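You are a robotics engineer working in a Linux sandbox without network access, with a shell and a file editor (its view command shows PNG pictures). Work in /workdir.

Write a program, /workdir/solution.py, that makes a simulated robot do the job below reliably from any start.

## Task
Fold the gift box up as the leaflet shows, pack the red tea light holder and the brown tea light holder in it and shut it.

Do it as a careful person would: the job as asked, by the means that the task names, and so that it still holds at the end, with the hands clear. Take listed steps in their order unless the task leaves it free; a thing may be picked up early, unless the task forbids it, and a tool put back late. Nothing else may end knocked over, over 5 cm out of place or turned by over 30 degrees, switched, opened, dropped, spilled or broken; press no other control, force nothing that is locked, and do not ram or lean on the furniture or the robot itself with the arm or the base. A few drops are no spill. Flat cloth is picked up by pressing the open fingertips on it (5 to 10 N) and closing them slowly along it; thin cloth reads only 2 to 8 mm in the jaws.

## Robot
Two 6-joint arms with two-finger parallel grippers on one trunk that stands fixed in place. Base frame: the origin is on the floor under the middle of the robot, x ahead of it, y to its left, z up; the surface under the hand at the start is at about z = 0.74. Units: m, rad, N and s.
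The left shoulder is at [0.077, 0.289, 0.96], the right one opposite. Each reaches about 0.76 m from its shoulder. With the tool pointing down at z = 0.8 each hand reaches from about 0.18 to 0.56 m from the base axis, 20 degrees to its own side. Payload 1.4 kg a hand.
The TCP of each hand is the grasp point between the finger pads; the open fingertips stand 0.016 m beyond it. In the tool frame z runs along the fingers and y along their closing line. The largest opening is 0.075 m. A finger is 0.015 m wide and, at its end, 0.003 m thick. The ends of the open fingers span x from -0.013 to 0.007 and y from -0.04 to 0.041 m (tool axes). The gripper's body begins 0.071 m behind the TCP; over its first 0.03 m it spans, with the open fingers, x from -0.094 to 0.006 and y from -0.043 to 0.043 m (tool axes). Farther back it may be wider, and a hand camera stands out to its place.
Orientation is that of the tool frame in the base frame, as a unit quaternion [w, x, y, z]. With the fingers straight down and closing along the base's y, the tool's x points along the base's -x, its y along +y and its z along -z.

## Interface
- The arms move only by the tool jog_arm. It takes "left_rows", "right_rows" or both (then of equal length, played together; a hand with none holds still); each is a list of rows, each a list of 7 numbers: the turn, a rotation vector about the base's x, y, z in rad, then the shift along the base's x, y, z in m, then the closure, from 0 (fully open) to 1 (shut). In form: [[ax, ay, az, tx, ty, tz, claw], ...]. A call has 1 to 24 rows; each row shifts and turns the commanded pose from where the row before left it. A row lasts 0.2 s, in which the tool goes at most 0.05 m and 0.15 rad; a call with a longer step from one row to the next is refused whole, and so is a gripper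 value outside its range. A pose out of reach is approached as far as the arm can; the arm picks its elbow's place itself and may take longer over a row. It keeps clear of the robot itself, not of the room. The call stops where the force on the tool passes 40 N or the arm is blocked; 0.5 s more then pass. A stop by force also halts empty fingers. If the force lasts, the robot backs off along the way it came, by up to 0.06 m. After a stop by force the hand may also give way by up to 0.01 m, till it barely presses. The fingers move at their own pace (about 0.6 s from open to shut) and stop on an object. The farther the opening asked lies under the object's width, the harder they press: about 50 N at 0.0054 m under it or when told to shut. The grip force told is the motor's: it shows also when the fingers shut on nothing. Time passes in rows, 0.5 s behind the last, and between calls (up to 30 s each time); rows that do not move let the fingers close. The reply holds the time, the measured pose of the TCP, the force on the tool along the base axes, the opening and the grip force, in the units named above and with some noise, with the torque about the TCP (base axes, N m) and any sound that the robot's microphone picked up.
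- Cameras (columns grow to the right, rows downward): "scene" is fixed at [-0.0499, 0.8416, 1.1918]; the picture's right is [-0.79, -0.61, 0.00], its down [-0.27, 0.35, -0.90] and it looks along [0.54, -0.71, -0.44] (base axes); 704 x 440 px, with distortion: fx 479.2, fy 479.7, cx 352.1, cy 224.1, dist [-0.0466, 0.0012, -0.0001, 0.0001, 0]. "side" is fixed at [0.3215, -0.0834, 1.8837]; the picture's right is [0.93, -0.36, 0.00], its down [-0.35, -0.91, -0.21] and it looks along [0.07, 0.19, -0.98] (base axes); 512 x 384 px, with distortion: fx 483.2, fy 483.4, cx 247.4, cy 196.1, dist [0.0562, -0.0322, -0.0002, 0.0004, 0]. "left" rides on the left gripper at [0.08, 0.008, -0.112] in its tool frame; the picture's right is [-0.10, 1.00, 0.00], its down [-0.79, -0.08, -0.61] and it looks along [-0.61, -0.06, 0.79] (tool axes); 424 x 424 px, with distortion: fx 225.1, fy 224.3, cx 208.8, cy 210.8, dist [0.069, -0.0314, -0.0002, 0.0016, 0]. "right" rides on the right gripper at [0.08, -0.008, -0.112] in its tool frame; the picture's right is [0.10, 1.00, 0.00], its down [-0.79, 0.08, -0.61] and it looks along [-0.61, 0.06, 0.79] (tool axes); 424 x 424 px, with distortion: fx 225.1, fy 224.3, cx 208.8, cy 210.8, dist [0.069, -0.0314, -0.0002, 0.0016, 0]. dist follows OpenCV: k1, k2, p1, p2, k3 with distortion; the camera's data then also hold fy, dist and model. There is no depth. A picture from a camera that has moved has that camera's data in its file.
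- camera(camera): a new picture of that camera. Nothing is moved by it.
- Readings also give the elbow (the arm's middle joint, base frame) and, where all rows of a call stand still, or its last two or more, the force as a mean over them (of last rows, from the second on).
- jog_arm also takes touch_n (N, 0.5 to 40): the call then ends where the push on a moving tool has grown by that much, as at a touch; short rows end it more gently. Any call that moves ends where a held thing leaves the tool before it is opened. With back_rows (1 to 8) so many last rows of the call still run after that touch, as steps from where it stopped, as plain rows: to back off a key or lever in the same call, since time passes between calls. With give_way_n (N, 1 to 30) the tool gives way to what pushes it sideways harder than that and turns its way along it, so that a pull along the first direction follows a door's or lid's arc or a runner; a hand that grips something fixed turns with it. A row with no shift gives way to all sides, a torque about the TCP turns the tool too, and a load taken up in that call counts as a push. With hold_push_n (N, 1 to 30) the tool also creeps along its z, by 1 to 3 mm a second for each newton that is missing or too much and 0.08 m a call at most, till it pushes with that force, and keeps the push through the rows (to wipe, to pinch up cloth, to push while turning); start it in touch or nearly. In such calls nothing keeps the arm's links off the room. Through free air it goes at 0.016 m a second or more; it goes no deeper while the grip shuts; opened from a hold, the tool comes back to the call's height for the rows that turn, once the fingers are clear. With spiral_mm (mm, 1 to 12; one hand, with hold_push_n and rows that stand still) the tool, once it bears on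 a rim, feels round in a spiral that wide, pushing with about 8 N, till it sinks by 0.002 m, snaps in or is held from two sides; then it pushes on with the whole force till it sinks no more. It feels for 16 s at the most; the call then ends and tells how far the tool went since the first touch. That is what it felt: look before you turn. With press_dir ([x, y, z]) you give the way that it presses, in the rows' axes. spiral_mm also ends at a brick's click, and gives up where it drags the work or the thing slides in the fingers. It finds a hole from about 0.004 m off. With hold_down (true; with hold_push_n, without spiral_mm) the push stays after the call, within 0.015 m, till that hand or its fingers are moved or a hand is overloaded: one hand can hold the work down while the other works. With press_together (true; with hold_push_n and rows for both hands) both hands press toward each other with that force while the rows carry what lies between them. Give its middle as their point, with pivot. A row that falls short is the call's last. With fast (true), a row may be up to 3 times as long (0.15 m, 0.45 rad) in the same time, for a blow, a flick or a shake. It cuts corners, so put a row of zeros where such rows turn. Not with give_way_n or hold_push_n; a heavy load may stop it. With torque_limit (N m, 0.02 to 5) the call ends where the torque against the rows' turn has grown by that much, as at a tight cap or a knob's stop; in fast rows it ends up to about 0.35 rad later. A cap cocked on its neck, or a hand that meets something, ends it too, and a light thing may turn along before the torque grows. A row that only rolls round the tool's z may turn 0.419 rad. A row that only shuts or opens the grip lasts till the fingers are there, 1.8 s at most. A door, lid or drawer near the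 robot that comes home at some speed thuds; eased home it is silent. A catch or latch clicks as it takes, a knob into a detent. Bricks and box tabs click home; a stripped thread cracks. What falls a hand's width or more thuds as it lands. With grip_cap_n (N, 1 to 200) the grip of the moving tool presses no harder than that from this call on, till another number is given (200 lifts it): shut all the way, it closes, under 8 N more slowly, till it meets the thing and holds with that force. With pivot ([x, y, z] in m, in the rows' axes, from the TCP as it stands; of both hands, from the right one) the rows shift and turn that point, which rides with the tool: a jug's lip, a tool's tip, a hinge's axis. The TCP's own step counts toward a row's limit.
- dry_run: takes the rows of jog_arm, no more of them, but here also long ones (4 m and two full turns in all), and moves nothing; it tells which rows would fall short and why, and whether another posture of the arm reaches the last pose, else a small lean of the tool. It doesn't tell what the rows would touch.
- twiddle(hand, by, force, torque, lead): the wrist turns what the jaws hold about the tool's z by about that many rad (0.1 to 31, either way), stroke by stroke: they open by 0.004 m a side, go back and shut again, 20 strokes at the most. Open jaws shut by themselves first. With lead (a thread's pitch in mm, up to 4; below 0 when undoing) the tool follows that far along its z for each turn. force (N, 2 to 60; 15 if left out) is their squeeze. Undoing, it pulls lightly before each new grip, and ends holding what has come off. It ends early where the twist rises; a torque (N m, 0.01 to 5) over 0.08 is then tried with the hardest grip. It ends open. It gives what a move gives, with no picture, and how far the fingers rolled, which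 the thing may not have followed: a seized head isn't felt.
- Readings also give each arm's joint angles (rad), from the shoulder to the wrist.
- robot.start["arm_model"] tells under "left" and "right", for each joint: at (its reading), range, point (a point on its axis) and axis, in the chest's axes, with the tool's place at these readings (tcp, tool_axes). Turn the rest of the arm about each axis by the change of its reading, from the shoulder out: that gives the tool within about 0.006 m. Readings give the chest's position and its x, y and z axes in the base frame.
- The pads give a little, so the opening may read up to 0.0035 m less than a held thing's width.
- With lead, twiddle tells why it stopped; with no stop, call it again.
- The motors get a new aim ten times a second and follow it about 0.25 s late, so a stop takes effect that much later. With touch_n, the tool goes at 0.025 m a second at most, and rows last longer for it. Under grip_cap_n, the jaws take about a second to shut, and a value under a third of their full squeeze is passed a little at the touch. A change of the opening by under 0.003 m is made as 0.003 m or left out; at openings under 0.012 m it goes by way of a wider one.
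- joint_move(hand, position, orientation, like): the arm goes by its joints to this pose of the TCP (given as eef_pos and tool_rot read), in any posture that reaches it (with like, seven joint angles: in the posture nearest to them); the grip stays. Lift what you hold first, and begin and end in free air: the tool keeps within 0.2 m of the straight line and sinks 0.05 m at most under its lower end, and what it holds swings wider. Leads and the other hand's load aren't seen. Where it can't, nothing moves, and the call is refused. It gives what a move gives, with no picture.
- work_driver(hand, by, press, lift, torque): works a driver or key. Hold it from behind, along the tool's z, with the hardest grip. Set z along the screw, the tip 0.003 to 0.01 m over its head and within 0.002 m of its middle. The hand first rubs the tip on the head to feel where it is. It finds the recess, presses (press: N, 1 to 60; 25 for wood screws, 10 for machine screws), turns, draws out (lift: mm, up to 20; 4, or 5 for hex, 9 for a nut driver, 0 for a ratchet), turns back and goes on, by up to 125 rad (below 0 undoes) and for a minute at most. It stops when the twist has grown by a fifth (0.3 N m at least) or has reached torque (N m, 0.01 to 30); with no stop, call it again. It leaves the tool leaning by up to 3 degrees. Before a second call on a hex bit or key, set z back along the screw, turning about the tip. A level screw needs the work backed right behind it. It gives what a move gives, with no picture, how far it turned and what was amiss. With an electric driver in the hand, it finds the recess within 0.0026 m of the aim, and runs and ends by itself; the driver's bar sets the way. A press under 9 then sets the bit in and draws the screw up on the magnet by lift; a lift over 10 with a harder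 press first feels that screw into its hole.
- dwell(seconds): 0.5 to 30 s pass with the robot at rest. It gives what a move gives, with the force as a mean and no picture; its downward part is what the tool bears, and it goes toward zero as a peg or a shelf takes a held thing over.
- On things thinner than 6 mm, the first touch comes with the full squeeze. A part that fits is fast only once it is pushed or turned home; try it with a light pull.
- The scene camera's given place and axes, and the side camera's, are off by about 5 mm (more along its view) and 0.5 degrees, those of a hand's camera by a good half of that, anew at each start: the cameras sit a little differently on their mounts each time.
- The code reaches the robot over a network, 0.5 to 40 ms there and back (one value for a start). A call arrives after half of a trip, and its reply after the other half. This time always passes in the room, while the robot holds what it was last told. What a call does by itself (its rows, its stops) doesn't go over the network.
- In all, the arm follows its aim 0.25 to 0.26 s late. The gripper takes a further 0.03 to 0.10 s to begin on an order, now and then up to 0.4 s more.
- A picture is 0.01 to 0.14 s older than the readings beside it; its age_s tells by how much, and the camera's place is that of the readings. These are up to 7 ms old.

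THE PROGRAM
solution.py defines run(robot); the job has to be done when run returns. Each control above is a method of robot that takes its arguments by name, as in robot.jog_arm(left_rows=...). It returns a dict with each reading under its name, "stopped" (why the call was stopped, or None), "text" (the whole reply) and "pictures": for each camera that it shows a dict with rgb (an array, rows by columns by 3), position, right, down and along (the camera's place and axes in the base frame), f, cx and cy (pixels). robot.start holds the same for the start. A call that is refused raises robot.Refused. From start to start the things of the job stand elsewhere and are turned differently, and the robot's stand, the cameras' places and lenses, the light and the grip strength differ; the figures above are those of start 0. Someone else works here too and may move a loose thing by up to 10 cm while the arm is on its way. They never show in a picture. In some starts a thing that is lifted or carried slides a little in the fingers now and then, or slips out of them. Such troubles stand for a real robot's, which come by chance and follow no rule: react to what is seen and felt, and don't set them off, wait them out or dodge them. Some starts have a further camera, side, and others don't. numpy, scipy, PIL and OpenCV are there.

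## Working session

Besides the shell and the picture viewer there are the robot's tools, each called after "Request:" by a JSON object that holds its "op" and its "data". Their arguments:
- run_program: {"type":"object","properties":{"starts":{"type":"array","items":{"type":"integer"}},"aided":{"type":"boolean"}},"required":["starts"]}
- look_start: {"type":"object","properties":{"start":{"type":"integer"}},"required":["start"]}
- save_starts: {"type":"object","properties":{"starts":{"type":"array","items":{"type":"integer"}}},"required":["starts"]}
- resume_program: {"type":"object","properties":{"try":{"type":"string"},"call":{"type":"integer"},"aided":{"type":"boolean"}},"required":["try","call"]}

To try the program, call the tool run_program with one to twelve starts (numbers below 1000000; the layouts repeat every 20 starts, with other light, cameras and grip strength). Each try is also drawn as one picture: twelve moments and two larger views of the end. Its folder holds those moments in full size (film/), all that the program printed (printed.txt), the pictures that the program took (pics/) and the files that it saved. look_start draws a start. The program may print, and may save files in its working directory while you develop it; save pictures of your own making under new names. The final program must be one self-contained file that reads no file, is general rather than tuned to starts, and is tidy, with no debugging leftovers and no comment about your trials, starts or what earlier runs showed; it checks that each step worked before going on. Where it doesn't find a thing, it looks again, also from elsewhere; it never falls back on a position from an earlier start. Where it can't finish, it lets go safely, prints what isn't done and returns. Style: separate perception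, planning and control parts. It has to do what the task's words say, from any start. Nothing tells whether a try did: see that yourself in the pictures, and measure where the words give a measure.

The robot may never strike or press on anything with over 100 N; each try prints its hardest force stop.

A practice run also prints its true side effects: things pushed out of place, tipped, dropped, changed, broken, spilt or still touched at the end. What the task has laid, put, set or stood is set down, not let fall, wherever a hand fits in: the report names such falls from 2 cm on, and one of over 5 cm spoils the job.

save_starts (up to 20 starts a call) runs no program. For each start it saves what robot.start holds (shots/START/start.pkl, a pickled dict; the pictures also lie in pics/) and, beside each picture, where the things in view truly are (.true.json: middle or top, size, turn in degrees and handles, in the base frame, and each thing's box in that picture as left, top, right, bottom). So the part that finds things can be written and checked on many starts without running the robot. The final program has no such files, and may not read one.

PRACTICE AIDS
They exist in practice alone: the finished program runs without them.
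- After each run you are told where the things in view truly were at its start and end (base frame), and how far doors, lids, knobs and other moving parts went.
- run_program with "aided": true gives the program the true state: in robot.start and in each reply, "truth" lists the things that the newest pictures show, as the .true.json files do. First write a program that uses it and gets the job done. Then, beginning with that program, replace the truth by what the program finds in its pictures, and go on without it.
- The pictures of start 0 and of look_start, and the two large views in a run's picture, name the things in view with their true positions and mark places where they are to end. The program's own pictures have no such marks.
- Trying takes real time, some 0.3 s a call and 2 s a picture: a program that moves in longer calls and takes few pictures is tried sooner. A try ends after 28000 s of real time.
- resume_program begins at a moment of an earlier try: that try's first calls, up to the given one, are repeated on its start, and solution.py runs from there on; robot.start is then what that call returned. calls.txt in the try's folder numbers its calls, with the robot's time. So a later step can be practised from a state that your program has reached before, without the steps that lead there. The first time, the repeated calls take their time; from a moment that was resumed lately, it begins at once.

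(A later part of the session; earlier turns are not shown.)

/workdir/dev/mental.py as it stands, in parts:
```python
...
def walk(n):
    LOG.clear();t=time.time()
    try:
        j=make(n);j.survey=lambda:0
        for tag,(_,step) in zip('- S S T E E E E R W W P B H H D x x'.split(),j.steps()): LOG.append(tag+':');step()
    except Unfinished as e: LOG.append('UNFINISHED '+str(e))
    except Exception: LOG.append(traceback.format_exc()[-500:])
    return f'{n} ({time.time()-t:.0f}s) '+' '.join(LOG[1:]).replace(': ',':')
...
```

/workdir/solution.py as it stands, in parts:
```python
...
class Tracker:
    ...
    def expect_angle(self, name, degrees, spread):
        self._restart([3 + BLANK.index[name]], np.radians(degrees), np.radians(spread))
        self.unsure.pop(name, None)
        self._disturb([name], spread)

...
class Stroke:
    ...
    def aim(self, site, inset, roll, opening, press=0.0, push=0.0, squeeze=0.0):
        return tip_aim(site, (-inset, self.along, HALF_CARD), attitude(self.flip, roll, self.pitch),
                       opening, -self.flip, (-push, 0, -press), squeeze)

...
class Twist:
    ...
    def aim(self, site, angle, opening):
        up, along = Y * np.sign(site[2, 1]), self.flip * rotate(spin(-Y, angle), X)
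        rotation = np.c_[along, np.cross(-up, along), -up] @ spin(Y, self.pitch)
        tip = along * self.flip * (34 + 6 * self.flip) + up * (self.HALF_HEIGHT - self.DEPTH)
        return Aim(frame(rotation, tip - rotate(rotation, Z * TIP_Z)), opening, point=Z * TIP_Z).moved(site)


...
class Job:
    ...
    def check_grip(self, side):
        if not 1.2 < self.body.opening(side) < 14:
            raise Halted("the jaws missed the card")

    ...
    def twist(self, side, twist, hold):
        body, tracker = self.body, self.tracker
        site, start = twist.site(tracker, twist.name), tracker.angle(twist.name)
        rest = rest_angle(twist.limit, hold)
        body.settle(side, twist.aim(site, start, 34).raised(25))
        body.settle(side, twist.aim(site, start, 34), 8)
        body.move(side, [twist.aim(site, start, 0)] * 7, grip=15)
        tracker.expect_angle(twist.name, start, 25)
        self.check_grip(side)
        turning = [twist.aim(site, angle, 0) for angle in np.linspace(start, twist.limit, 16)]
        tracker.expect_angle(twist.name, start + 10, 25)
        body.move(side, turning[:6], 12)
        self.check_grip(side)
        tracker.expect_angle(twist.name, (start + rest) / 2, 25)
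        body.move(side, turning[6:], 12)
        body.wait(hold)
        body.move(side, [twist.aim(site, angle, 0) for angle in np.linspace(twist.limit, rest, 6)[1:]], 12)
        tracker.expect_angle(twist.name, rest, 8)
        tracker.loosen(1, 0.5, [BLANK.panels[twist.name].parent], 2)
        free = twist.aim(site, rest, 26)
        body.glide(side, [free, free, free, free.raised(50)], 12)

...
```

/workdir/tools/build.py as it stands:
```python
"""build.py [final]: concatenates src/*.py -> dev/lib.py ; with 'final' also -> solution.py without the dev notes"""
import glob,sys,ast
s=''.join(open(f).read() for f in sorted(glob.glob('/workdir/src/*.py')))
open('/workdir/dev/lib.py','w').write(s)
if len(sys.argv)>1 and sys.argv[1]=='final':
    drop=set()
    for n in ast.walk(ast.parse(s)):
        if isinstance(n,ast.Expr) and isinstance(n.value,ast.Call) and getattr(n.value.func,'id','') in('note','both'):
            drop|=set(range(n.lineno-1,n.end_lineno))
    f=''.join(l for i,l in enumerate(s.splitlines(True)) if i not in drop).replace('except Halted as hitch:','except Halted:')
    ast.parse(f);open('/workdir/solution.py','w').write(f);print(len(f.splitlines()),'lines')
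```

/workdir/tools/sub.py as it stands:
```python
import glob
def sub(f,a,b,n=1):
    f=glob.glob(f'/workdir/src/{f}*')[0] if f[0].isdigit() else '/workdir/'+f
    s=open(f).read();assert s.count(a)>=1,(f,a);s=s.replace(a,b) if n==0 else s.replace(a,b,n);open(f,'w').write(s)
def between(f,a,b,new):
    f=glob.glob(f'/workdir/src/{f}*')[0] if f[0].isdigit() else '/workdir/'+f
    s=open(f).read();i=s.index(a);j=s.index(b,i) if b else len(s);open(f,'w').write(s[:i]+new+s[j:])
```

```bash
cd /workdir && PYTHONPATH=tools python3 - <<'E'
from sub import *
sub('70',"""        tracker.expect_angle(twist.name, start, 25)
        self.check_grip(side)
        turning = [twist.aim(site, angle, 0) for angle in np.linspace(start, twist.limit, 16)]
        tracker.expect_angle(twist.name, start + 10, 25)
""","""        tracker.expect_angle(twist.name, start + 10, 25)
        self.check_grip(side)
        turning = [twist.aim(site, angle, 0) for angle in np.linspace(start, twist.limit, 16)]
""")
E
python3 tools/build.py final && python3 - <<'E'
import ast,re
s=open('/workdir/solution.py').read()
t=ast.parse(s)
names=[]
for n in ast.walk(t):
    if isinstance(n,(ast.FunctionDef,ast.ClassDef)): names.append(n.name)
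    if isinstance(n,ast.Assign):
        for x in n.targets:
            for y in ast.walk(x):
                if isinstance(y,ast.Name): names.append(y.id)
                if isinstance(y,ast.Attribute): names.append(y.attr)
    if isinstance(n,(ast.Import,ast.ImportFrom)):
        for a in n.names: names.append(a.asname or a.name)
for n in sorted(set(names)):
    if len(re.findall(r'\b'+re.escape(n)+r'\b',s))<2: print('unused?',n)
E
sed -n 1,40p solution.py; grep -n "#" solution.py | grep -v "# ---\|# ===" | cut -c1-150
```

```text
2732 lines
"""Fold a mailer box from its flat blank, pack two tea light holders and shut it.

Lengths are in millimetres, forces in newtons and named angles in degrees; they are
converted at the robot's interface.  The file has four parts: models, perception,
planning and control, followed by the steps of the job.
"""
import re
from contextlib import suppress
from copy import deepcopy
from dataclasses import dataclass, field, replace
from functools import partial
from itertools import product

import cv2
import numpy as np
from scipy.ndimage import binary_dilation, binary_opening, distance_transform_edt, map_coordinates, minimum_filter1d
from scipy.spatial import cKDTree
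from scipy.spatial.transform import Rotation


class Unfinished(Exception):
    """A step could not be completed; the text says which."""


# ======================================================================================
# Models: geometry, the arms and the box
# ======================================================================================

SIDES = ("left", "right")
PLATE_FRONT, PLATE_HEIGHTS = 152.0, (800.0, 861.0)
TABLE = 740.0
X, Y, Z = np.eye(3)


def unit(v):
    return v / np.maximum(np.linalg.norm(v, axis=-1, keepdims=True), 1e-12)


def dot(a, b):
    return (a * b).sum(-1)
26:# Models: geometry, the arms and the box
105:# The hand in its tool frame.  The fingers' straight edge faces the camera (+x).
110:# Spheres round the hand: x, y, z, radius, whether it rides on a finger; mirrored in y.
141:    FLEX = 0.08         # what the links give unread, as a share of what the motors give
142:    STRETCHED = 0.63    # the elbow's angle, in radians, below which too little reach is left
223:# The blank lies in its own frame: origin in the middle of the floor, half way through the
224:# card, the lid towards +y.  "near" parts lie towards -x, "far" parts towards +x.
231:    hinge: tuple        # middle of the crease
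232:    outward: tuple      # from the crease into the panel
233:    outline: list       # corners; the edge from the last to the first is the crease
348:# Perception
1006:# Planning
1288:# For each kind of panel: its length, the grip that drags it up, and places along its crease.  The grip on
1289:# the wall top is light, as a hard one would buckle the next crease instead.
1645:    GAPE = 21.5     # the angle by which the lid is open when the flap just passes over the front wall
1785:# Control
2027:# The job
2035:# Angles, each with its spread, at which panels stand when the box is in a certain state.
2726:        except Exception as reason:     # whatever has gone wrong, the hands still have to let go
```

```bash
cd /workdir && cp solution.py final_d.py
```

```text
(no output)
```

Request:
{"op": "run_program", "data": {"starts": [152,153,154,155,156,157,158,159,160,161,162,163]}}

```text
start 152: the program ran to its end; ended at 2052 s after 795 calls; force stops 0; side effects: none; picture: runs/113_start152/film.png
truly, at the start (base frame, m): gift box middle [0.321, -0.036, 0.741], turned -5.0 degrees; tea light holder middle [0.281, -0.3, 0.749], turned -21.0 degrees; gift box inside top [0.321, -0.035, 0.743], turned -5.0 degrees; tea light holder middle [0.558, -0.246, 0.749], turned -75.0 degrees; mill head middle [0.385, -0.393, 0.759], turned -90.0 degrees; gift box left side middle [0.211, -0.028, 0.741], turned to 0.0 degrees (shut 90.0, open 0.0); gift box back wall middle [0.329, 0.069, 0.741], turned to -0.0 degrees (shut 90.0, open 0.0); gift box left back ear middle [0.219, 0.077, 0.741], turned to 0.0 degrees (shut 90.0, open 0.0); maple band middle [0.275, -0.393, 0.746], turned -90.0 degrees; gift box front wall middle [0.313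, -0.142, 0.741], turned to -0.0 degrees (shut 90.0, open 0.0); gift box inner wall middle [0.308, -0.196, 0.741], turned to 0.0 degrees (shut 90.0, open 0.0); gift box left front ear middle [0.202, -0.135, 0.741], turned to -0.0 degrees (shut 90.0, open 0.0); gift box right side middle [0.431, -0.045, 0.741], turned to 0.0 degrees (shut 90.0, open 0.0); mill knob middle [0.405, -0.488, 0.75], turned -90.0 degrees; gift box wall top middle [0.31, -0.169, 0.741], turned to -0.0 degrees (shut 90.0, open 0.0); mill collar middle [0.305, -0.488, 0.748], turned -90.0 degrees
truly, at the end (base frame, m): gift box middle [0.373, -0.043, 0.741], turned 0.0 degrees; gift box inside top [0.373, -0.041, 0.743], turned 0.0 degrees; tea light holder middle [0.414, -0.04, 0.752], turned -105.0 degrees; pyramid post middle [0.34, 0.502, 0.8], turned -90.0 degrees; pyramid post middle [0.34, 0.562, 0.8], turned -90.0 degrees; turned tree middle [0.245, 0.537, 0.765], turned -90.0 degrees; turned tree middle [0.245, 0.477, 0.765], turned -90.0 degrees; pyramid post middle [0.34, 0.442, 0.8], turned -90.0 degrees; mill collar middle [0.305, -0.488, 0.748], turned -90.0 degrees; turned tree middle [0.245, 0.597, 0.765], turned -90.0 degrees; pyramid post middle [0.34, 0.622, 0.8], turned -90.0 degrees; maple band middle [0.275, -0.393, 0.746], turned -90.0 degrees; mill knob middle [0.405, -0.488, 0.75], turned -90.0 degrees; mill head middle [0.385, -0.393, 0.759], turned -90.0 degrees; top cross middle [0.442, 0.492, 0.745], turned -90.0 degrees; mill foot middle [0.455, -0.608, 0.827], turned -90.0 degrees
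truly, parts that move: gift box left side turns from 90 (shut) to 0 (open) degrees: 0 at the start, 0 to 150 on the way, 90.1 at the end; gift box back wall turns from 90 (shut) to 0 (open) degrees: -0 at the start, -0.8 to 90.5 on the way, 87.5 at the end; gift box left back ear turns from 90 (shut) to 0 (open) degrees: 0 at the start, -42.6 to 148.2 on the way, 89.4 at the end; gift box front wall turns from 90 (shut) to 0 (open) degrees: -0 at the start, -0.2 to 90.7 on the way, 89.4 at the end; gift box inner wall turns from 90 (shut) to 0 (open) degrees: 0 at the start, 0 to 109.9 on the way, 86 at the end; gift box left front ear turns from 90 (shut) to 0 (open) degrees: -0 at the start, -42.6 to 138.9 on the way, 89.6 at the end; gift box right side turns from 90 (shut) to 0 (open) degrees: 0 at the start, 0 to 149.3 on the way, 89.7 at the end; gift box wall top turns from 90 (shut) to 0 (open) degrees: -0 at the start, -0 to 109 on the way, 93.2 at the end
The box is folded, packed and shut.

start 153: the program ran to its end; ended at 2383 s after 929 calls; force stops 1, the hardest at 40 N; side effects: none; picture: runs/113_start153/film.png
truly, at the start (base frame, m): gift box middle [0.236, 0.131, 0.741], turned 2.0 degrees; tea light holder middle [0.283, -0.149, 0.749], turned -130.0 degrees; gift box inside top [0.236, 0.132, 0.743], turned 2.0 degrees; tea light holder middle [0.451, -0.105, 0.749], turned -72.0 degrees; mill head middle [0.335, -0.243, 0.759], turned -90.0 degrees; maple band middle [0.225, -0.243, 0.746], turned -90.0 degrees; gift box inner wall middle [0.242, -0.029, 0.741], turned to 0.0 degrees (shut 90.0, open 0.0); gift box right side middle [0.346, 0.135, 0.741], turned to 0.0 degrees (shut 90.0, open 0.0); gift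 box leaflet middle [0.533, 0.202, 0.887], turned -90.0 degrees; gift box wall top middle [0.241, -0.002, 0.741], turned to -0.0 degrees (shut 90.0, open 0.0); gift box right back ear middle [0.342, 0.24, 0.741], turned to 0.0 degrees (shut 90.0, open 0.0); mill collar middle [0.255, -0.338, 0.748], turned -90.0 degrees; gift box back wall middle [0.232, 0.236, 0.741], turned to -0.0 degrees (shut 90.0, open 0.0); mill knob middle [0.355, -0.338, 0.75], turned -90.0 degrees; gift box front wall middle [0.24, 0.025, 0.741], turned to -0.0 degrees (shut 90.0, open 0.0); gift box right front ear middle [0.35, 0.027, 0.741], turned to -0.0 degrees (shut 90.0, open 0.0)
truly, at the end (base frame, m): gift box middle [0.355, 0.094, 0.741], turned 0.0 degrees; tea light holder middle [0.32, 0.093, 0.752], turned 112.0 degrees; gift box inside top [0.355, 0.095, 0.743], turned 0.0 degrees; tea light holder middle [0.39, 0.08, 0.752], turned 169.0 degrees; pyramid post middle [0.29, 0.592, 0.8], turned -90.0 degrees; pyramid post middle [0.29, 0.652, 0.8], turned -90.0 degrees; turned tree middle [0.195, 0.627, 0.765], turned -90.0 degrees; pyramid post middle [0.29, 0.712, 0.8], turned -90.0 degrees; turned tree middle [0.195, 0.687, 0.765], turned -90.0 degrees; mill foot middle [0.405, -0.458, 0.827], turned -90.0 degrees; top cross middle [0.392, 0.642, 0.745], turned -90.0 degrees; mill barrel middle [0.39, -0.663, 0.775], turned -90.0 degrees; mill collar middle [0.255, -0.338, 0.748], turned -90.0 degrees; pyramid post middle [0.29, 0.772, 0.8], turned -90.0 degrees; turned tree middle [0.195, 0.747, 0.765], turned -90.0 degrees; mill knob middle [0.355, -0.338, 0.75], turned -90.0 degrees
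truly, parts that move: gift box inner wall turns from 90 (shut) to 0 (open) degrees: 0 at the start, 0 to 108.6 on the way, 96 at the end; gift box right side turns from 90 (shut) to 0 (open) degrees: 0 at the start, 0 to 146.4 on the way, 89.5 at the end; gift box wall top turns from 90 (shut) to 0 (open) degrees: -0 at the start, -0 to 119.3 on the way, 83.1 at the end; gift box right back ear turns from 90 (shut) to 0 (open) degrees: 0 at the start, -27.9 to 147.6 on the way, 89.5 at the end; gift box back wall turns from 90 (shut) to 0 (open) degrees: -0 at the start, -1.1 to 90.5 on the way, 89.4 at the end; gift box front wall turns from 90 (shut) to 0 (open) degrees: -0 at the start, -0.2 to 91 on the way, 89.4 at the end; gift box right front ear turns from 90 (shut) to 0 (open) degrees: -0 at the start, -27.9 to 138.5 on the way, 89.6 at the end; gift box left front ear turns from 90 (shut) to 0 (open) degrees: -0 at the start, -27.9 to 138.8 on the way, 89.6 at the end
The box is folded, packed and shut.

start 154: the program ran to its end; ended at 2364 s after 953 calls; force stops 3, the hardest at 40 N; side effects: none; picture: runs/113_start154/film.png
truly, at the start (base frame, m): gift box middle [0.378, 0.092, 0.741], turned -14.0 degrees; tea light holder middle [0.598, -0.157, 0.749], turned -108.0 degrees; gift box inside top [0.378, 0.093, 0.743], turned -14.0 degrees; tea light holder middle [0.385, -0.173, 0.749], turned -91.0 degrees; gift box left side middle [0.27, 0.118, 0.741], turned to 0.0 degrees (shut 90.0, open 0.0); maple band middle [0.325, -0.293, 0.746], turned -90.0 degrees; gift box front wall middle [0.353, -0.011, 0.741], turned to -0.0 degrees (shut 90.0, open 0.0); gift box left front ear middle [0.245, 0.013, 0.741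], turned to -0.0 degrees (shut 90.0, open 0.0); mill head middle [0.435, -0.293, 0.759], turned -90.0 degrees; gift box wall top middle [0.346, -0.038, 0.741], turned to -0.0 degrees (shut 90.0, open 0.0); gift box inner wall middle [0.34, -0.064, 0.741], turned to 0.0 degrees (shut 90.0, open 0.0); gift box back wall middle [0.403, 0.195, 0.741], turned to -0.0 degrees (shut 90.0, open 0.0); gift box left back ear middle [0.295, 0.22, 0.741], turned to 0.0 degrees (shut 90.0, open 0.0); gift box right side middle [0.485, 0.066, 0.741], turned to 0.0 degrees (shut 90.0, open 0.0); gift box right front ear middle [0.46, -0.039, 0.741], turned to -0.0 degrees (shut 90.0, open 0.0); mill collar middle [0.355, -0.388, 0.748], turned -90.0 degrees
truly, at the end (base frame, m): gift box middle [0.384, 0.018, 0.741], turned -1.0 degrees; tea light holder middle [0.427, 0.021, 0.752], turned -136.0 degrees; gift box inside top [0.384, 0.02, 0.743], turned -1.0 degrees; tea light holder middle [0.346, 0.021, 0.752], turned -150.0 degrees; turned tree middle [0.295, 0.577, 0.765], turned -90.0 degrees; pyramid post middle [0.39, 0.542, 0.8], turned -90.0 degrees; pyramid post middle [0.39, 0.602, 0.8], turned -90.0 degrees; pyramid post middle [0.39, 0.662, 0.8], turned -90.0 degrees; mill collar middle [0.355, -0.388, 0.748], turned -90.0 degrees; top cross middle [0.492, 0.592, 0.745], turned -90.0 degrees; maple band middle [0.325, -0.293, 0.746], turned -90.0 degrees; mill knob middle [0.455, -0.388, 0.75], turned -90.0 degrees; mill foot middle [0.505, -0.508, 0.827], turned -90.0 degrees; mill head middle [0.435, -0.293, 0.759], turned -90.0 degrees; mill barrel middle [0.49, -0.713, 0.775], turned -90.0 degrees; pepper mill leaflet middle [0.633, -0.508, 0.887], turned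 -90.0 degrees
truly, parts that move: gift box left side turns from 90 (shut) to 0 (open) degrees: 0 at the start, 0 to 145.9 on the way, 89.8 at the end; gift box front wall turns from 90 (shut) to 0 (open) degrees: -0 at the start, -0.1 to 90.9 on the way, 89.4 at the end; gift box left front ear turns from 90 (shut) to 0 (open) degrees: -0 at the start, -27.3 to 139.5 on the way, 89.6 at the end; gift box wall top turns from 90 (shut) to 0 (open) degrees: -0 at the start, -0.1 to 119.7 on the way, 94.8 at the end; gift box inner wall turns from 90 (shut) to 0 (open) degrees: 0 at the start, 0 to 109.1 on the way, 84.3 at the end; gift box back wall turns from 90 (shut) to 0 (open) degrees: -0 at the start, -2.7 to 90.5 on the way, 87.6 at the end; gift box left back ear turns from 90 (shut) to 0 (open) degrees: 0 at the start, -27.3 to 147 on the way, 89.4 at the end; gift box right side turns from 90 (shut) to 0 (open) degrees: 0 at the start, 0 to 148 on the way, 89.8 at the end
The box is folded, packed and shut.

start 155: the program ran to its end; ended at 2227 s after 848 calls; force stops 0; side effects: none; picture: runs/113_start155/film.png
truly, at the start (base frame, m): gift box middle [0.368, 0.016, 0.741], turned 3.0 degrees; tea light holder middle [0.296, -0.259, 0.749], turned -158.0 degrees; gift box inside top [0.368, 0.017, 0.743], turned 3.0 degrees; tea light holder middle [0.489, -0.215, 0.749], turned 74.0 degrees; gift box left side middle [0.257, 0.009, 0.741], turned to 0.0 degrees (shut 90.0, open 0.0); gift box left back ear middle [0.252, 0.114, 0.741], turned to 0.0 degrees (shut 90.0, open 0.0); gift box left front ear middle [0.264, -0.098, 0.741], turned to -0.0 degrees (shut 90.0, open 0.0); gift box back wall middle [0.362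, 0.121, 0.741], turned to -0.0 degrees (shut 90.0, open 0.0); gift box front wall middle [0.374, -0.09, 0.741], turned to -0.0 degrees (shut 90.0, open 0.0); gift box wall top middle [0.376, -0.117, 0.741], turned to -0.0 degrees (shut 90.0, open 0.0); gift box inner wall middle [0.377, -0.144, 0.741], turned to 0.0 degrees (shut 90.0, open 0.0); maple band middle [0.325, -0.393, 0.746], turned -90.0 degrees; gift box left lid wing middle [0.256, 0.219, 0.741], turned to 0.0 degrees (shut 90.0, open 0.0); gift box right side middle [0.478, 0.022, 0.741], turned to 0.0 degrees (shut 90.0, open 0.0); mill head middle [0.435, -0.393, 0.759], turned -90.0 degrees; gift box lid middle [0.356, 0.222, 0.741], turned to 0.0 degrees (shut 90.0, open 0.0)
truly, at the end (base frame, m): gift box middle [0.441, -0.019, 0.741], turned 15.0 degrees; tea light holder middle [0.406, -0.028, 0.752], turned -174.0 degrees; gift box inside top [0.44, -0.017, 0.743], turned 15.0 degrees; tea light holder middle [0.474, -0.006, 0.752], turned 178.0 degrees; turned tree middle [0.295, 0.477, 0.765], turned -90.0 degrees; mill collar middle [0.355, -0.488, 0.748], turned -90.0 degrees; pyramid post middle [0.39, 0.502, 0.8], turned -90.0 degrees; pyramid post middle [0.39, 0.562, 0.8], turned -90.0 degrees; pyramid post middle [0.39, 0.442, 0.8], turned -90.0 degrees; maple band middle [0.325, -0.393, 0.746], turned -90.0 degrees; mill knob middle [0.455, -0.488, 0.75], turned -90.0 degrees; mill head middle [0.435, -0.393, 0.759], turned -90.0 degrees; mill foot middle [0.505, -0.608, 0.827], turned -90.0 degrees; top cross middle [0.492, 0.492, 0.745], turned -90.0 degrees; pepper mill leaflet middle [0.633, -0.608, 0.887], turned -90.0 degrees; mill barrel middle [0.49, -0.813, 0.775],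 turned -90.0 degrees
truly, parts that move: gift box left side turns from 90 (shut) to 0 (open) degrees: 0 at the start, 0 to 146.7 on the way, 89.8 at the end; gift box left back ear turns from 90 (shut) to 0 (open) degrees: 0 at the start, -28.5 to 146.8 on the way, 89.4 at the end; gift box left front ear turns from 90 (shut) to 0 (open) degrees: -0 at the start, -28.6 to 139.2 on the way, 89.6 at the end; gift box back wall turns from 90 (shut) to 0 (open) degrees: -0 at the start, -1 to 90.5 on the way, 87.6 at the end; gift box front wall turns from 90 (shut) to 0 (open) degrees: -0 at the start, -0.2 to 90.6 on the way, 89.4 at the end; gift box wall top turns from 90 (shut) to 0 (open) degrees: -0 at the start, -0 to 112.8 on the way, 94.6 at the end; gift box inner wall turns from 90 (shut) to 0 (open) degrees: 0 at the start, 0 to 106.6 on the way, 84.5 at the end; gift box left lid wing turns from 90 (shut) to 0 (open) degrees: 0 at the start, 0 to 162.5 on the way, 93.8 at the end
The box is folded, packed and shut.

start 156: the program ran to its end; ended at 2211 s after 881 calls; force stops 1, the hardest at 40 N; side effects: none; picture: runs/113_start156/film.png
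truly, at the start (base frame, m): gift box middle [0.411, -0.018, 0.741], turned 19.0 degrees; tea light holder middle [0.388, -0.309, 0.749], turned 144.0 degrees; gift box inside top [0.41, -0.017, 0.743], turned 19.0 degrees; tea light holder middle [0.286, -0.263, 0.749], turned 14.0 degrees; pyramid post middle [0.39, 0.442, 0.8], turned -90.0 degrees; pyramid post middle [0.39, 0.502, 0.8], turned -90.0 degrees; maple band middle [0.325, -0.393, 0.746], turned -90.0 degrees; turned tree middle [0.295, 0.477, 0.765], turned -90.0 degrees; gift box lid flap middle [0.314, 0.268, 0.741], turned to 0.0 degrees (shut 90.0, open 0.0); gift box left front ear middle [0.341, -0.155, 0.741], turned to -0.0 degrees (shut 90.0, open 0.0); turned tree middle [0.295, 0.537, 0.765], turned -90.0 degrees; pyramid post middle [0.39, 0.562, 0.8], turned -90.0 degrees; mill head middle [0.435, -0.393, 0.759], turned -90.0 degrees; mill collar middle [0.355, -0.488, 0.748], turned -90.0 degrees; gift box inner wall middle [0.462, -0.17, 0.741], turned to 0.0 degrees (shut 90.0, open 0.0); gift box lid middle [0.345, 0.177, 0.741], turned to 0.0 degrees (shut 90.0, open 0.0)
truly, at the end (base frame, m): gift box middle [0.402, -0.045, 0.741], turned 0.0 degrees; tea light holder middle [0.364, -0.044, 0.752], turned 25.0 degrees; gift box inside top [0.402, -0.043, 0.743], turned 0.0 degrees; tea light holder middle [0.444, -0.043, 0.752], turned 103.0 degrees; turned tree middle [0.295, 0.537, 0.765], turned -90.0 degrees; turned tree middle [0.295, 0.477, 0.765], turned -90.0 degrees; pyramid post middle [0.39, 0.502, 0.8], turned -90.0 degrees; turned tree middle [0.295, 0.597, 0.765], turned -90.0 degrees; pyramid post middle [0.39, 0.562, 0.8], turned -90.0 degrees; pyramid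 post middle [0.39, 0.442, 0.8], turned -90.0 degrees; pyramid post middle [0.39, 0.622, 0.8], turned -90.0 degrees; mill collar middle [0.355, -0.488, 0.748], turned -90.0 degrees; maple band middle [0.325, -0.393, 0.746], turned -90.0 degrees; mill knob middle [0.455, -0.488, 0.75], turned -90.0 degrees; top cross middle [0.492, 0.492, 0.745], turned -90.0 degrees; mill head middle [0.435, -0.393, 0.759], turned -90.0 degrees
truly, parts that move: gift box lid flap turns from 90 (shut) to 0 (open) degrees: 0 at the start, 0 to 115 on the way, 87.2 at the end; gift box left front ear turns from 90 (shut) to 0 (open) degrees: -0 at the start, -13.7 to 138.7 on the way, 89.6 at the end; gift box inner wall turns from 90 (shut) to 0 (open) degrees: 0 at the start, 0 to 109.1 on the way, 88.5 at the end; gift box lid turns from 90 (shut) to 0 (open) degrees: 0 at the start, -0.9 to 92.9 on the way, 92.9 at the end; gift box left side turns from 90 (shut) to 0 (open) degrees: 0 at the start, 0 to 141.1 on the way, 89.5 at the end; gift box right lid wing turns from 90 (shut) to 0 (open) degrees: 0 at the start, 0 to 162.5 on the way, 94.2 at the end; gift box front wall turns from 90 (shut) to 0 (open) degrees: -0 at the start, -0.1 to 91.7 on the way, 89.4 at the end; gift box left lid wing turns from 90 (shut) to 0 (open) degrees: 0 at the start, 0 to 156.3 on the way, 92.2 at the end
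The box is folded, packed and shut.

start 157: the program ran to its end; ended at 2390 s after 883 calls; force stops 1, the hardest at 40 N; side effects: none; picture: runs/113_start157/film.png
truly, at the start (base frame, m): gift box middle [0.377, -0.007, 0.741], turned 18.0 degrees; tea light holder middle [0.337, -0.318, 0.749], turned 89.0 degrees; gift box inside top [0.377, -0.005, 0.743], turned 18.0 degrees; tea light holder middle [0.532, -0.251, 0.749], turned -24.0 degrees; pyramid post middle [0.39, 0.442, 0.8], turned -90.0 degrees; pyramid post middle [0.39, 0.502, 0.8], turned -90.0 degrees; turned tree middle [0.295, 0.477, 0.765], turned -90.0 degrees; turned tree middle [0.295, 0.537, 0.765], turned -90.0 degrees; gift box lid flap middle [0.285, 0.281, 0.741], turned to 0.0 degrees (shut 90.0, open 0.0); pyramid post middle [0.39, 0.562, 0.8], turned -90.0 degrees; gift box left front ear middle [0.305, -0.143, 0.741], turned to -0.0 degrees (shut 90.0, open 0.0); gift box inner wall middle [0.426, -0.159, 0.741], turned to 0.0 degrees (shut 90.0, open 0.0); gift box wall top middle [0.418, -0.134, 0.741], turned to -0.0 degrees (shut 90.0, open 0.0); maple band middle [0.325, -0.393, 0.746], turned -90.0 degrees; gift box front wall middle [0.41, -0.108, 0.741], turned to -0.0 degrees (shut 90.0, open 0.0); turned tree middle [0.295, 0.597, 0.765], turned -90.0 degrees
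truly, at the end (base frame, m): gift box middle [0.443, -0.036, 0.741], turned -1.0 degrees; tea light holder middle [0.405, -0.033, 0.752], turned -32.0 degrees; gift box inside top [0.443, -0.034, 0.743], turned -1.0 degrees; tea light holder middle [0.483, -0.033, 0.752], turned -10.0 degrees; turned tree middle [0.295, 0.537, 0.765], turned -90.0 degrees; turned tree middle [0.295, 0.477, 0.765], turned -90.0 degrees; turned tree middle [0.295, 0.597, 0.765], turned -90.0 degrees; pyramid post middle [0.39, 0.502, 0.8], turned -90.0 degrees; pyramid post middle [0.39, 0.562, 0.8], turned -90.0 degrees; pyramid post middle [0.39, 0.442, 0.8], turned -90.0 degrees; pyramid post middle [0.39, 0.622, 0.8], turned -90.0 degrees; mill collar middle [0.355, -0.488, 0.748], turned -90.0 degrees; maple band middle [0.325, -0.393, 0.746], turned -90.0 degrees; mill knob middle [0.455, -0.488, 0.75], turned -90.0 degrees; mill head middle [0.435, -0.393, 0.759], turned -90.0 degrees; top cross middle [0.492, 0.492, 0.745], turned -90.0 degrees
truly, parts that move: gift box lid flap turns from 90 (shut) to 0 (open) degrees: 0 at the start, 0 to 112.5 on the way, 87.2 at the end; gift box left front ear turns from 90 (shut) to 0 (open) degrees: -0 at the start, -27.6 to 138.6 on the way, 89.6 at the end; gift box inner wall turns from 90 (shut) to 0 (open) degrees: 0 at the start, 0 to 103.6 on the way, 88.1 at the end; gift box wall top turns from 90 (shut) to 0 (open) degrees: -0 at the start, -0.1 to 111.5 on the way, 91.1 at the end; gift box front wall turns from 90 (shut) to 0 (open) degrees: -0 at the start, -0.2 to 90.8 on the way, 89.4 at the end; gift box left side turns from 90 (shut) to 0 (open) degrees: 0 at the start, 0 to 146 on the way, 89.5 at the end; gift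 box right lid wing turns from 90 (shut) to 0 (open) degrees: 0 at the start, 0 to 159.5 on the way, 95 at the end; gift box lid turns from 90 (shut) to 0 (open) degrees: -0 at the start, -0.7 to 92.9 on the way, 92.9 at the end
The box is folded, packed and shut.

start 158: the program ran to its end; ended at 2020 s after 768 calls; force stops 0; side effects: none; picture: runs/113_start158/film.png
truly, at the start (base frame, m): gift box middle [0.334, 0.097, 0.741], turned 33.0 degrees; tea light holder middle [0.339, -0.146, 0.749], turned -133.0 degrees; gift box inside top [0.334, 0.098, 0.743], turned 33.0 degrees; tea light holder middle [0.245, -0.201, 0.749], turned -9.0 degrees; gift box back wall middle [0.278, 0.186, 0.741], turned to -0.0 degrees (shut 90.0, open 0.0); gift box left side middle [0.241, 0.037, 0.741], turned to 0.0 degrees (shut 90.0, open 0.0); gift box right side middle [0.428, 0.156, 0.741], turned to 0.0 degrees (shut 90.0, open 0.0); gift box front wall middle [0.391, 0.007, 0.741], turned to -0.0 degrees (shut 90.0, open 0.0); gift box left back ear middle [0.185, 0.126, 0.741], turned to 0.0 degrees (shut 90.0, open 0.0); gift box right back ear middle [0.371, 0.245, 0.741], turned to 0.0 degrees (shut 90.0, open 0.0); gift box wall top middle [0.406, -0.016, 0.741], turned to -0.0 degrees (shut 90.0, open 0.0); gift box left front ear middle [0.299, -0.053, 0.741], turned to -0.0 degrees (shut 90.0, open 0.0); gift box right front ear middle [0.485, 0.066, 0.741], turned to -0.0 degrees (shut 90.0, open 0.0); gift box inner wall middle [0.421, -0.038, 0.741], turned to -0.0 degrees (shut 90.0, open 0.0); gift box lid middle [0.224, 0.271, 0.741], turned to -0.0 degrees (shut 90.0, open 0.0); gift box leaflet middle [0.584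, 0.111, 0.887], turned -90.0 degrees
truly, at the end (base frame, m): gift box middle [0.36, 0.012, 0.741], turned 2.0 degrees; tea light holder middle [0.321, 0.012, 0.752], turned -162.0 degrees; gift box inside top [0.36, 0.014, 0.743], turned 2.0 degrees; tea light holder middle [0.391, 0.015, 0.752], turned 81.0 degrees; turned tree middle [0.245, 0.527, 0.765], turned -90.0 degrees; pyramid post middle [0.34, 0.552, 0.8], turned -90.0 degrees; pyramid post middle [0.34, 0.492, 0.8], turned -90.0 degrees; pyramid post middle [0.34, 0.612, 0.8], turned -90.0 degrees; mill collar middle [0.305, -0.438, 0.748], turned -90.0 degrees; pyramid post middle [0.34, 0.672, 0.8], turned -90.0 degrees; mill knob middle [0.405, -0.438, 0.75], turned -90.0 degrees; maple band middle [0.275, -0.343, 0.746], turned -90.0 degrees; mill foot middle [0.455, -0.558, 0.827], turned -90.0 degrees; mill head middle [0.385, -0.343, 0.759], turned -90.0 degrees; top cross middle [0.442, 0.542, 0.745], turned -90.0 degrees; turntable spindle middle [0.45, 0.692, 0.812], turned -90.0 degrees
truly, parts that move: gift box back wall turns from 90 (shut) to 0 (open) degrees: -0 at the start, -0.6 to 90.5 on the way, 89.5 at the end; gift box left side turns from 90 (shut) to 0 (open) degrees: 0 at the start, 0 to 142.1 on the way, 89.5 at the end; gift box right side turns from 90 (shut) to 0 (open) degrees: 0 at the start, 0 to 147.5 on the way, 89.5 at the end; gift box front wall turns from 90 (shut) to 0 (open) degrees: -0 at the start, -0.2 to 91.2 on the way, 89.4 at the end; gift box left back ear turns from 90 (shut) to 0 (open) degrees: 0 at the start, -17.1 to 146.6 on the way, 89.6 at the end; gift box right back ear turns from 90 (shut) to 0 (open) degrees: 0 at the start, -31.8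 to 147.7 on the way, 89.6 at the end; gift box wall top turns from 90 (shut) to 0 (open) degrees: -0 at the start, -0 to 113.3 on the way, 92 at the end; gift box left front ear turns from 90 (shut) to 0 (open) degrees: -0 at the start, -17.1 to 139.6 on the way, 89.6 at the end
The box is folded, packed and shut.

start 159: the program ran to its end; ended at 2153 s after 785 calls; force stops 0; side effects: none; picture: runs/113_start159/film.png
truly, at the start (base frame, m): gift box middle [0.346, 0.027, 0.741], turned 5.0 degrees; tea light holder middle [0.383, -0.224, 0.749], turned 58.0 degrees; gift box inside top [0.346, 0.028, 0.743], turned 5.0 degrees; tea light holder middle [0.497, -0.266, 0.749], turned 178.0 degrees; gift box left side middle [0.236, 0.018, 0.741], turned to 0.0 degrees (shut 90.0, open 0.0); gift box left back ear middle [0.228, 0.122, 0.741], turned to 0.0 degrees (shut 90.0, open 0.0); gift box back wall middle [0.338, 0.132, 0.741], turned to -0.0 degrees (shut 90.0, open 0.0); mill head middle [0.385, -0.343, 0.759], turned -90.0 degrees; maple band middle [0.275, -0.343, 0.746], turned -90.0 degrees; gift box left front ear middle [0.245, -0.089, 0.741], turned to -0.0 degrees (shut 90.0, open 0.0); gift box inner wall middle [0.359, -0.133, 0.741], turned to 0.0 degrees (shut 90.0, open 0.0); gift box front wall middle [0.355, -0.079, 0.741], turned to -0.0 degrees (shut 90.0, open 0.0); gift box wall top middle [0.357, -0.106, 0.741], turned to -0.0 degrees (shut 90.0, open 0.0); gift box left lid wing middle [0.229, 0.227, 0.741], turned to 0.0 degrees (shut 90.0, open 0.0); gift box right side middle [0.456, 0.036, 0.741], turned to 0.0 degrees (shut 90.0, open 0.0); gift box lid middle [0.329, 0.232, 0.741], turned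 to 0.0 degrees (shut 90.0, open 0.0)
truly, at the end (base frame, m): gift box middle [0.324, -0.022, 0.741], turned -9.0 degrees; tea light holder middle [0.358, -0.021, 0.752], turned 136.0 degrees; gift box inside top [0.325, -0.02, 0.743], turned -9.0 degrees; tea light holder middle [0.282, -0.012, 0.752], turned 45.0 degrees; turned tree middle [0.245, 0.527, 0.765], turned -90.0 degrees; turned tree middle [0.245, 0.587, 0.765], turned -90.0 degrees; pyramid post middle [0.34, 0.552, 0.8], turned -90.0 degrees; pyramid post middle [0.34, 0.492, 0.8], turned -90.0 degrees; pyramid post middle [0.34, 0.612, 0.8], turned -90.0 degrees; mill collar middle [0.305, -0.438, 0.748], turned -90.0 degrees; turned tree middle [0.245, 0.647, 0.765], turned -90.0 degrees; pyramid post middle [0.34, 0.672, 0.8], turned -90.0 degrees; mill knob middle [0.405, -0.438, 0.75], turned -90.0 degrees; mill foot middle [0.455, -0.558, 0.827], turned -90.0 degrees; maple band middle [0.275, -0.343, 0.746], turned -90.0 degrees; mill head middle [0.385, -0.343, 0.759], turned -90.0 degrees
truly, parts that move: gift box left side turns from 90 (shut) to 0 (open) degrees: 0 at the start, 0 to 146.7 on the way, 89.5 at the end; gift box left back ear turns from 90 (shut) to 0 (open) degrees: 0 at the start, -28 to 147.3 on the way, 89.5 at the end; gift box back wall turns from 90 (shut) to 0 (open) degrees: -0 at the start, -0.9 to 90.5 on the way, 89.5 at the end; gift box left front ear turns from 90 (shut) to 0 (open) degrees: -0 at the start, -28 to 139.5 on the way, 89.6 at the end; gift box inner wall turns from 90 (shut) to 0 (open) degrees: 0 at the start, 0 to 109 on the way, 90.4 at the end; gift box front wall turns from 90 (shut) to 0 (open) degrees: -0 at the start, -0.1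 to 90.8 on the way, 89.4 at the end; gift box wall top turns from 90 (shut) to 0 (open) degrees: -0 at the start, -0.1 to 112.3 on the way, 88.8 at the end; gift box left lid wing turns from 90 (shut) to 0 (open) degrees: 0 at the start, 0 to 155.5 on the way, 93.1 at the end
The box is folded, packed and shut.

start 160: the program ran to its end; ended at 1293 s after 459 calls; force stops 0; side effects: none; picture: runs/113_start160/film.png
truly, at the start (base frame, m): gift box middle [0.386, 0.145, 0.741], turned 23.0 degrees; tea light holder middle [0.436, -0.12, 0.749], turned 142.0 degrees; gift box inside top [0.385, 0.147, 0.743], turned 23.0 degrees; tea light holder middle [0.593, -0.068, 0.749], turned -109.0 degrees; gift box left side middle [0.284, 0.101, 0.741], turned to 0.0 degrees (shut 90.0, open 0.0); gift box left back ear middle [0.243, 0.198, 0.741], turned to 0.0 degrees (shut 90.0, open 0.0); gift box back wall middle [0.344, 0.242, 0.741], turned to -0.0 degrees (shut 90.0, open 0.0); gift box left front ear middle [0.326, 0.003, 0.741], turned to -0.0 degrees (shut 90.0, open 0.0); gift box front wall middle [0.427, 0.048, 0.741], turned to -0.0 degrees (shut 90.0, open 0.0); mill collar middle [0.355, -0.338, 0.748], turned -90.0 degrees; gift box wall top middle [0.438, 0.023, 0.741], turned to -0.0 degrees (shut 90.0, open 0.0); gift box right side middle [0.487, 0.189, 0.741], turned to 0.0 degrees (shut 90.0, open 0.0); gift box inner wall middle [0.449, -0.002, 0.741], turned to 0.0 degrees (shut 90.0, open 0.0); gift box left lid wing middle [0.211, 0.298, 0.741], turned to 0.0 degrees (shut 90.0, open 0.0); gift box lid middle [0.304, 0.335, 0.741], turned to -0.0 degrees (shut 90.0, open 0.0); gift box right back ear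 middle [0.445, 0.285, 0.741], turned to 0.0 degrees (shut 90.0, open 0.0)
truly, at the end (base frame, m): gift box middle [0.36, 0.127, 0.741], turned 0.0 degrees; tea light holder middle [0.436, -0.12, 0.749], turned 142.0 degrees; gift box inside top [0.36, 0.129, 0.743], turned 0.0 degrees; tea light holder middle [0.593, -0.068, 0.749], turned -109.0 degrees; pyramid post middle [0.39, 0.592, 0.8], turned -90.0 degrees; turned tree middle [0.295, 0.627, 0.765], turned -90.0 degrees; pyramid post middle [0.39, 0.652, 0.8], turned -90.0 degrees; gift box lid flap middle [0.359, 0.43, 0.741], turned to 0.0 degrees (shut 90.0, open 0.0); turned tree middle [0.295, 0.687, 0.765], turned -90.0 degrees; gift box left lid wing middle [0.259, 0.337, 0.742], turned to 0.2 degrees (shut 90.0, open 0.0); pyramid post middle [0.39, 0.712, 0.8], turned -90.0 degrees; mill collar middle [0.355, -0.338, 0.748], turned -90.0 degrees; turned tree middle [0.295, 0.747, 0.765], turned -90.0 degrees; gift box lid middle [0.359, 0.334, 0.742], turned to -0.1 degrees (shut 90.0, open 0.0); mill foot middle [0.505, -0.458, 0.827], turned -90.0 degrees; mill barrel middle [0.49, -0.663, 0.775], turned -90.0 degrees
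truly, parts that move: gift box left side turns from 90 (shut) to 0 (open) degrees: 0 at the start, 0 to 145.4 on the way, 83.4 at the end; gift box left back ear turns from 90 (shut) to 0 (open) degrees: 0 at the start, -26 to 146.7 on the way, 87.4 at the end; gift box back wall turns from 90 (shut) to 0 (open) degrees: -0 at the start, -1.3 to 0.3 on the way, 0.1 at the end; gift box left front ear turns from 90 (shut) to 0 (open) degrees: -0 at the start, -26 to 138.9 on the way, 82.7 at the end; gift box front wall turns from 90 (shut) to 0 (open) degrees: -0 at the start, -0.1 to 91.1 on the way, 52 at the end; gift box wall top turns from 90 (shut) to 0 (open) degrees: -0 at the start, -0 to 25.4 on the way, 12.2 at the end; gift box right side turns from 90 (shut) to 0 (open) degrees: 0 at the start, 0 to 148.1 on the way, 84.6 at the end; gift box inner wall turns from 90 (shut) to 0 (open) degrees: 0 at the start, -0.3 to 18.3 on the way, 8.7 at the end
Could not fold the front wall up and lock it: 7 attempts have failed.
Also not done: fold the far wing in, fold the near wing in, fold the flap in, raise the back wall, pack the red tea light holder, pack the brown tea light holder, shut the lid

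start 161: the program ran to its end; ended at 1231 s after 465 calls; force stops 0; side effects: none; picture: runs/113_start161/film.png
truly, at the start (base frame, m): gift box middle [0.297, 0.16, 0.741], turned 23.0 degrees; tea light holder middle [0.224, -0.11, 0.749], turned -166.0 degrees; gift box inside top [0.297, 0.161, 0.743], turned 23.0 degrees; tea light holder middle [0.432, -0.137, 0.749], turned 95.0 degrees; pepper mill leaflet middle [0.533, -0.508, 0.887], turned -90.0 degrees; mill foot middle [0.405, -0.508, 0.827], turned -90.0 degrees; mill knob middle [0.355, -0.388, 0.75], turned -90.0 degrees; mill collar middle [0.255, -0.388, 0.748], turned -90.0 degrees; gift box left side middle [0.195, 0.116, 0.741], turned to 0.0 degrees (shut 90.0, open 0.0); gift box back wall middle [0.256, 0.257, 0.741], turned to -0.0 degrees (shut 90.0, open 0.0); gift box front wall middle [0.338, 0.062, 0.741], turned to -0.0 degrees (shut 90.0, open 0.0); mill head middle [0.335, -0.293, 0.759], turned -90.0 degrees; gift box leaflet middle [0.527, 0.167, 0.887], turned -91.0 degrees; gift box right side middle [0.399, 0.203, 0.741], turned to 0.0 degrees (shut 90.0, open 0.0); gift box left back ear middle [0.154, 0.213, 0.741], turned to 0.0 degrees (shut 90.0, open 0.0); gift box wall top middle [0.349, 0.037, 0.741], turned to -0.0 degrees (shut 90.0, open 0.0)
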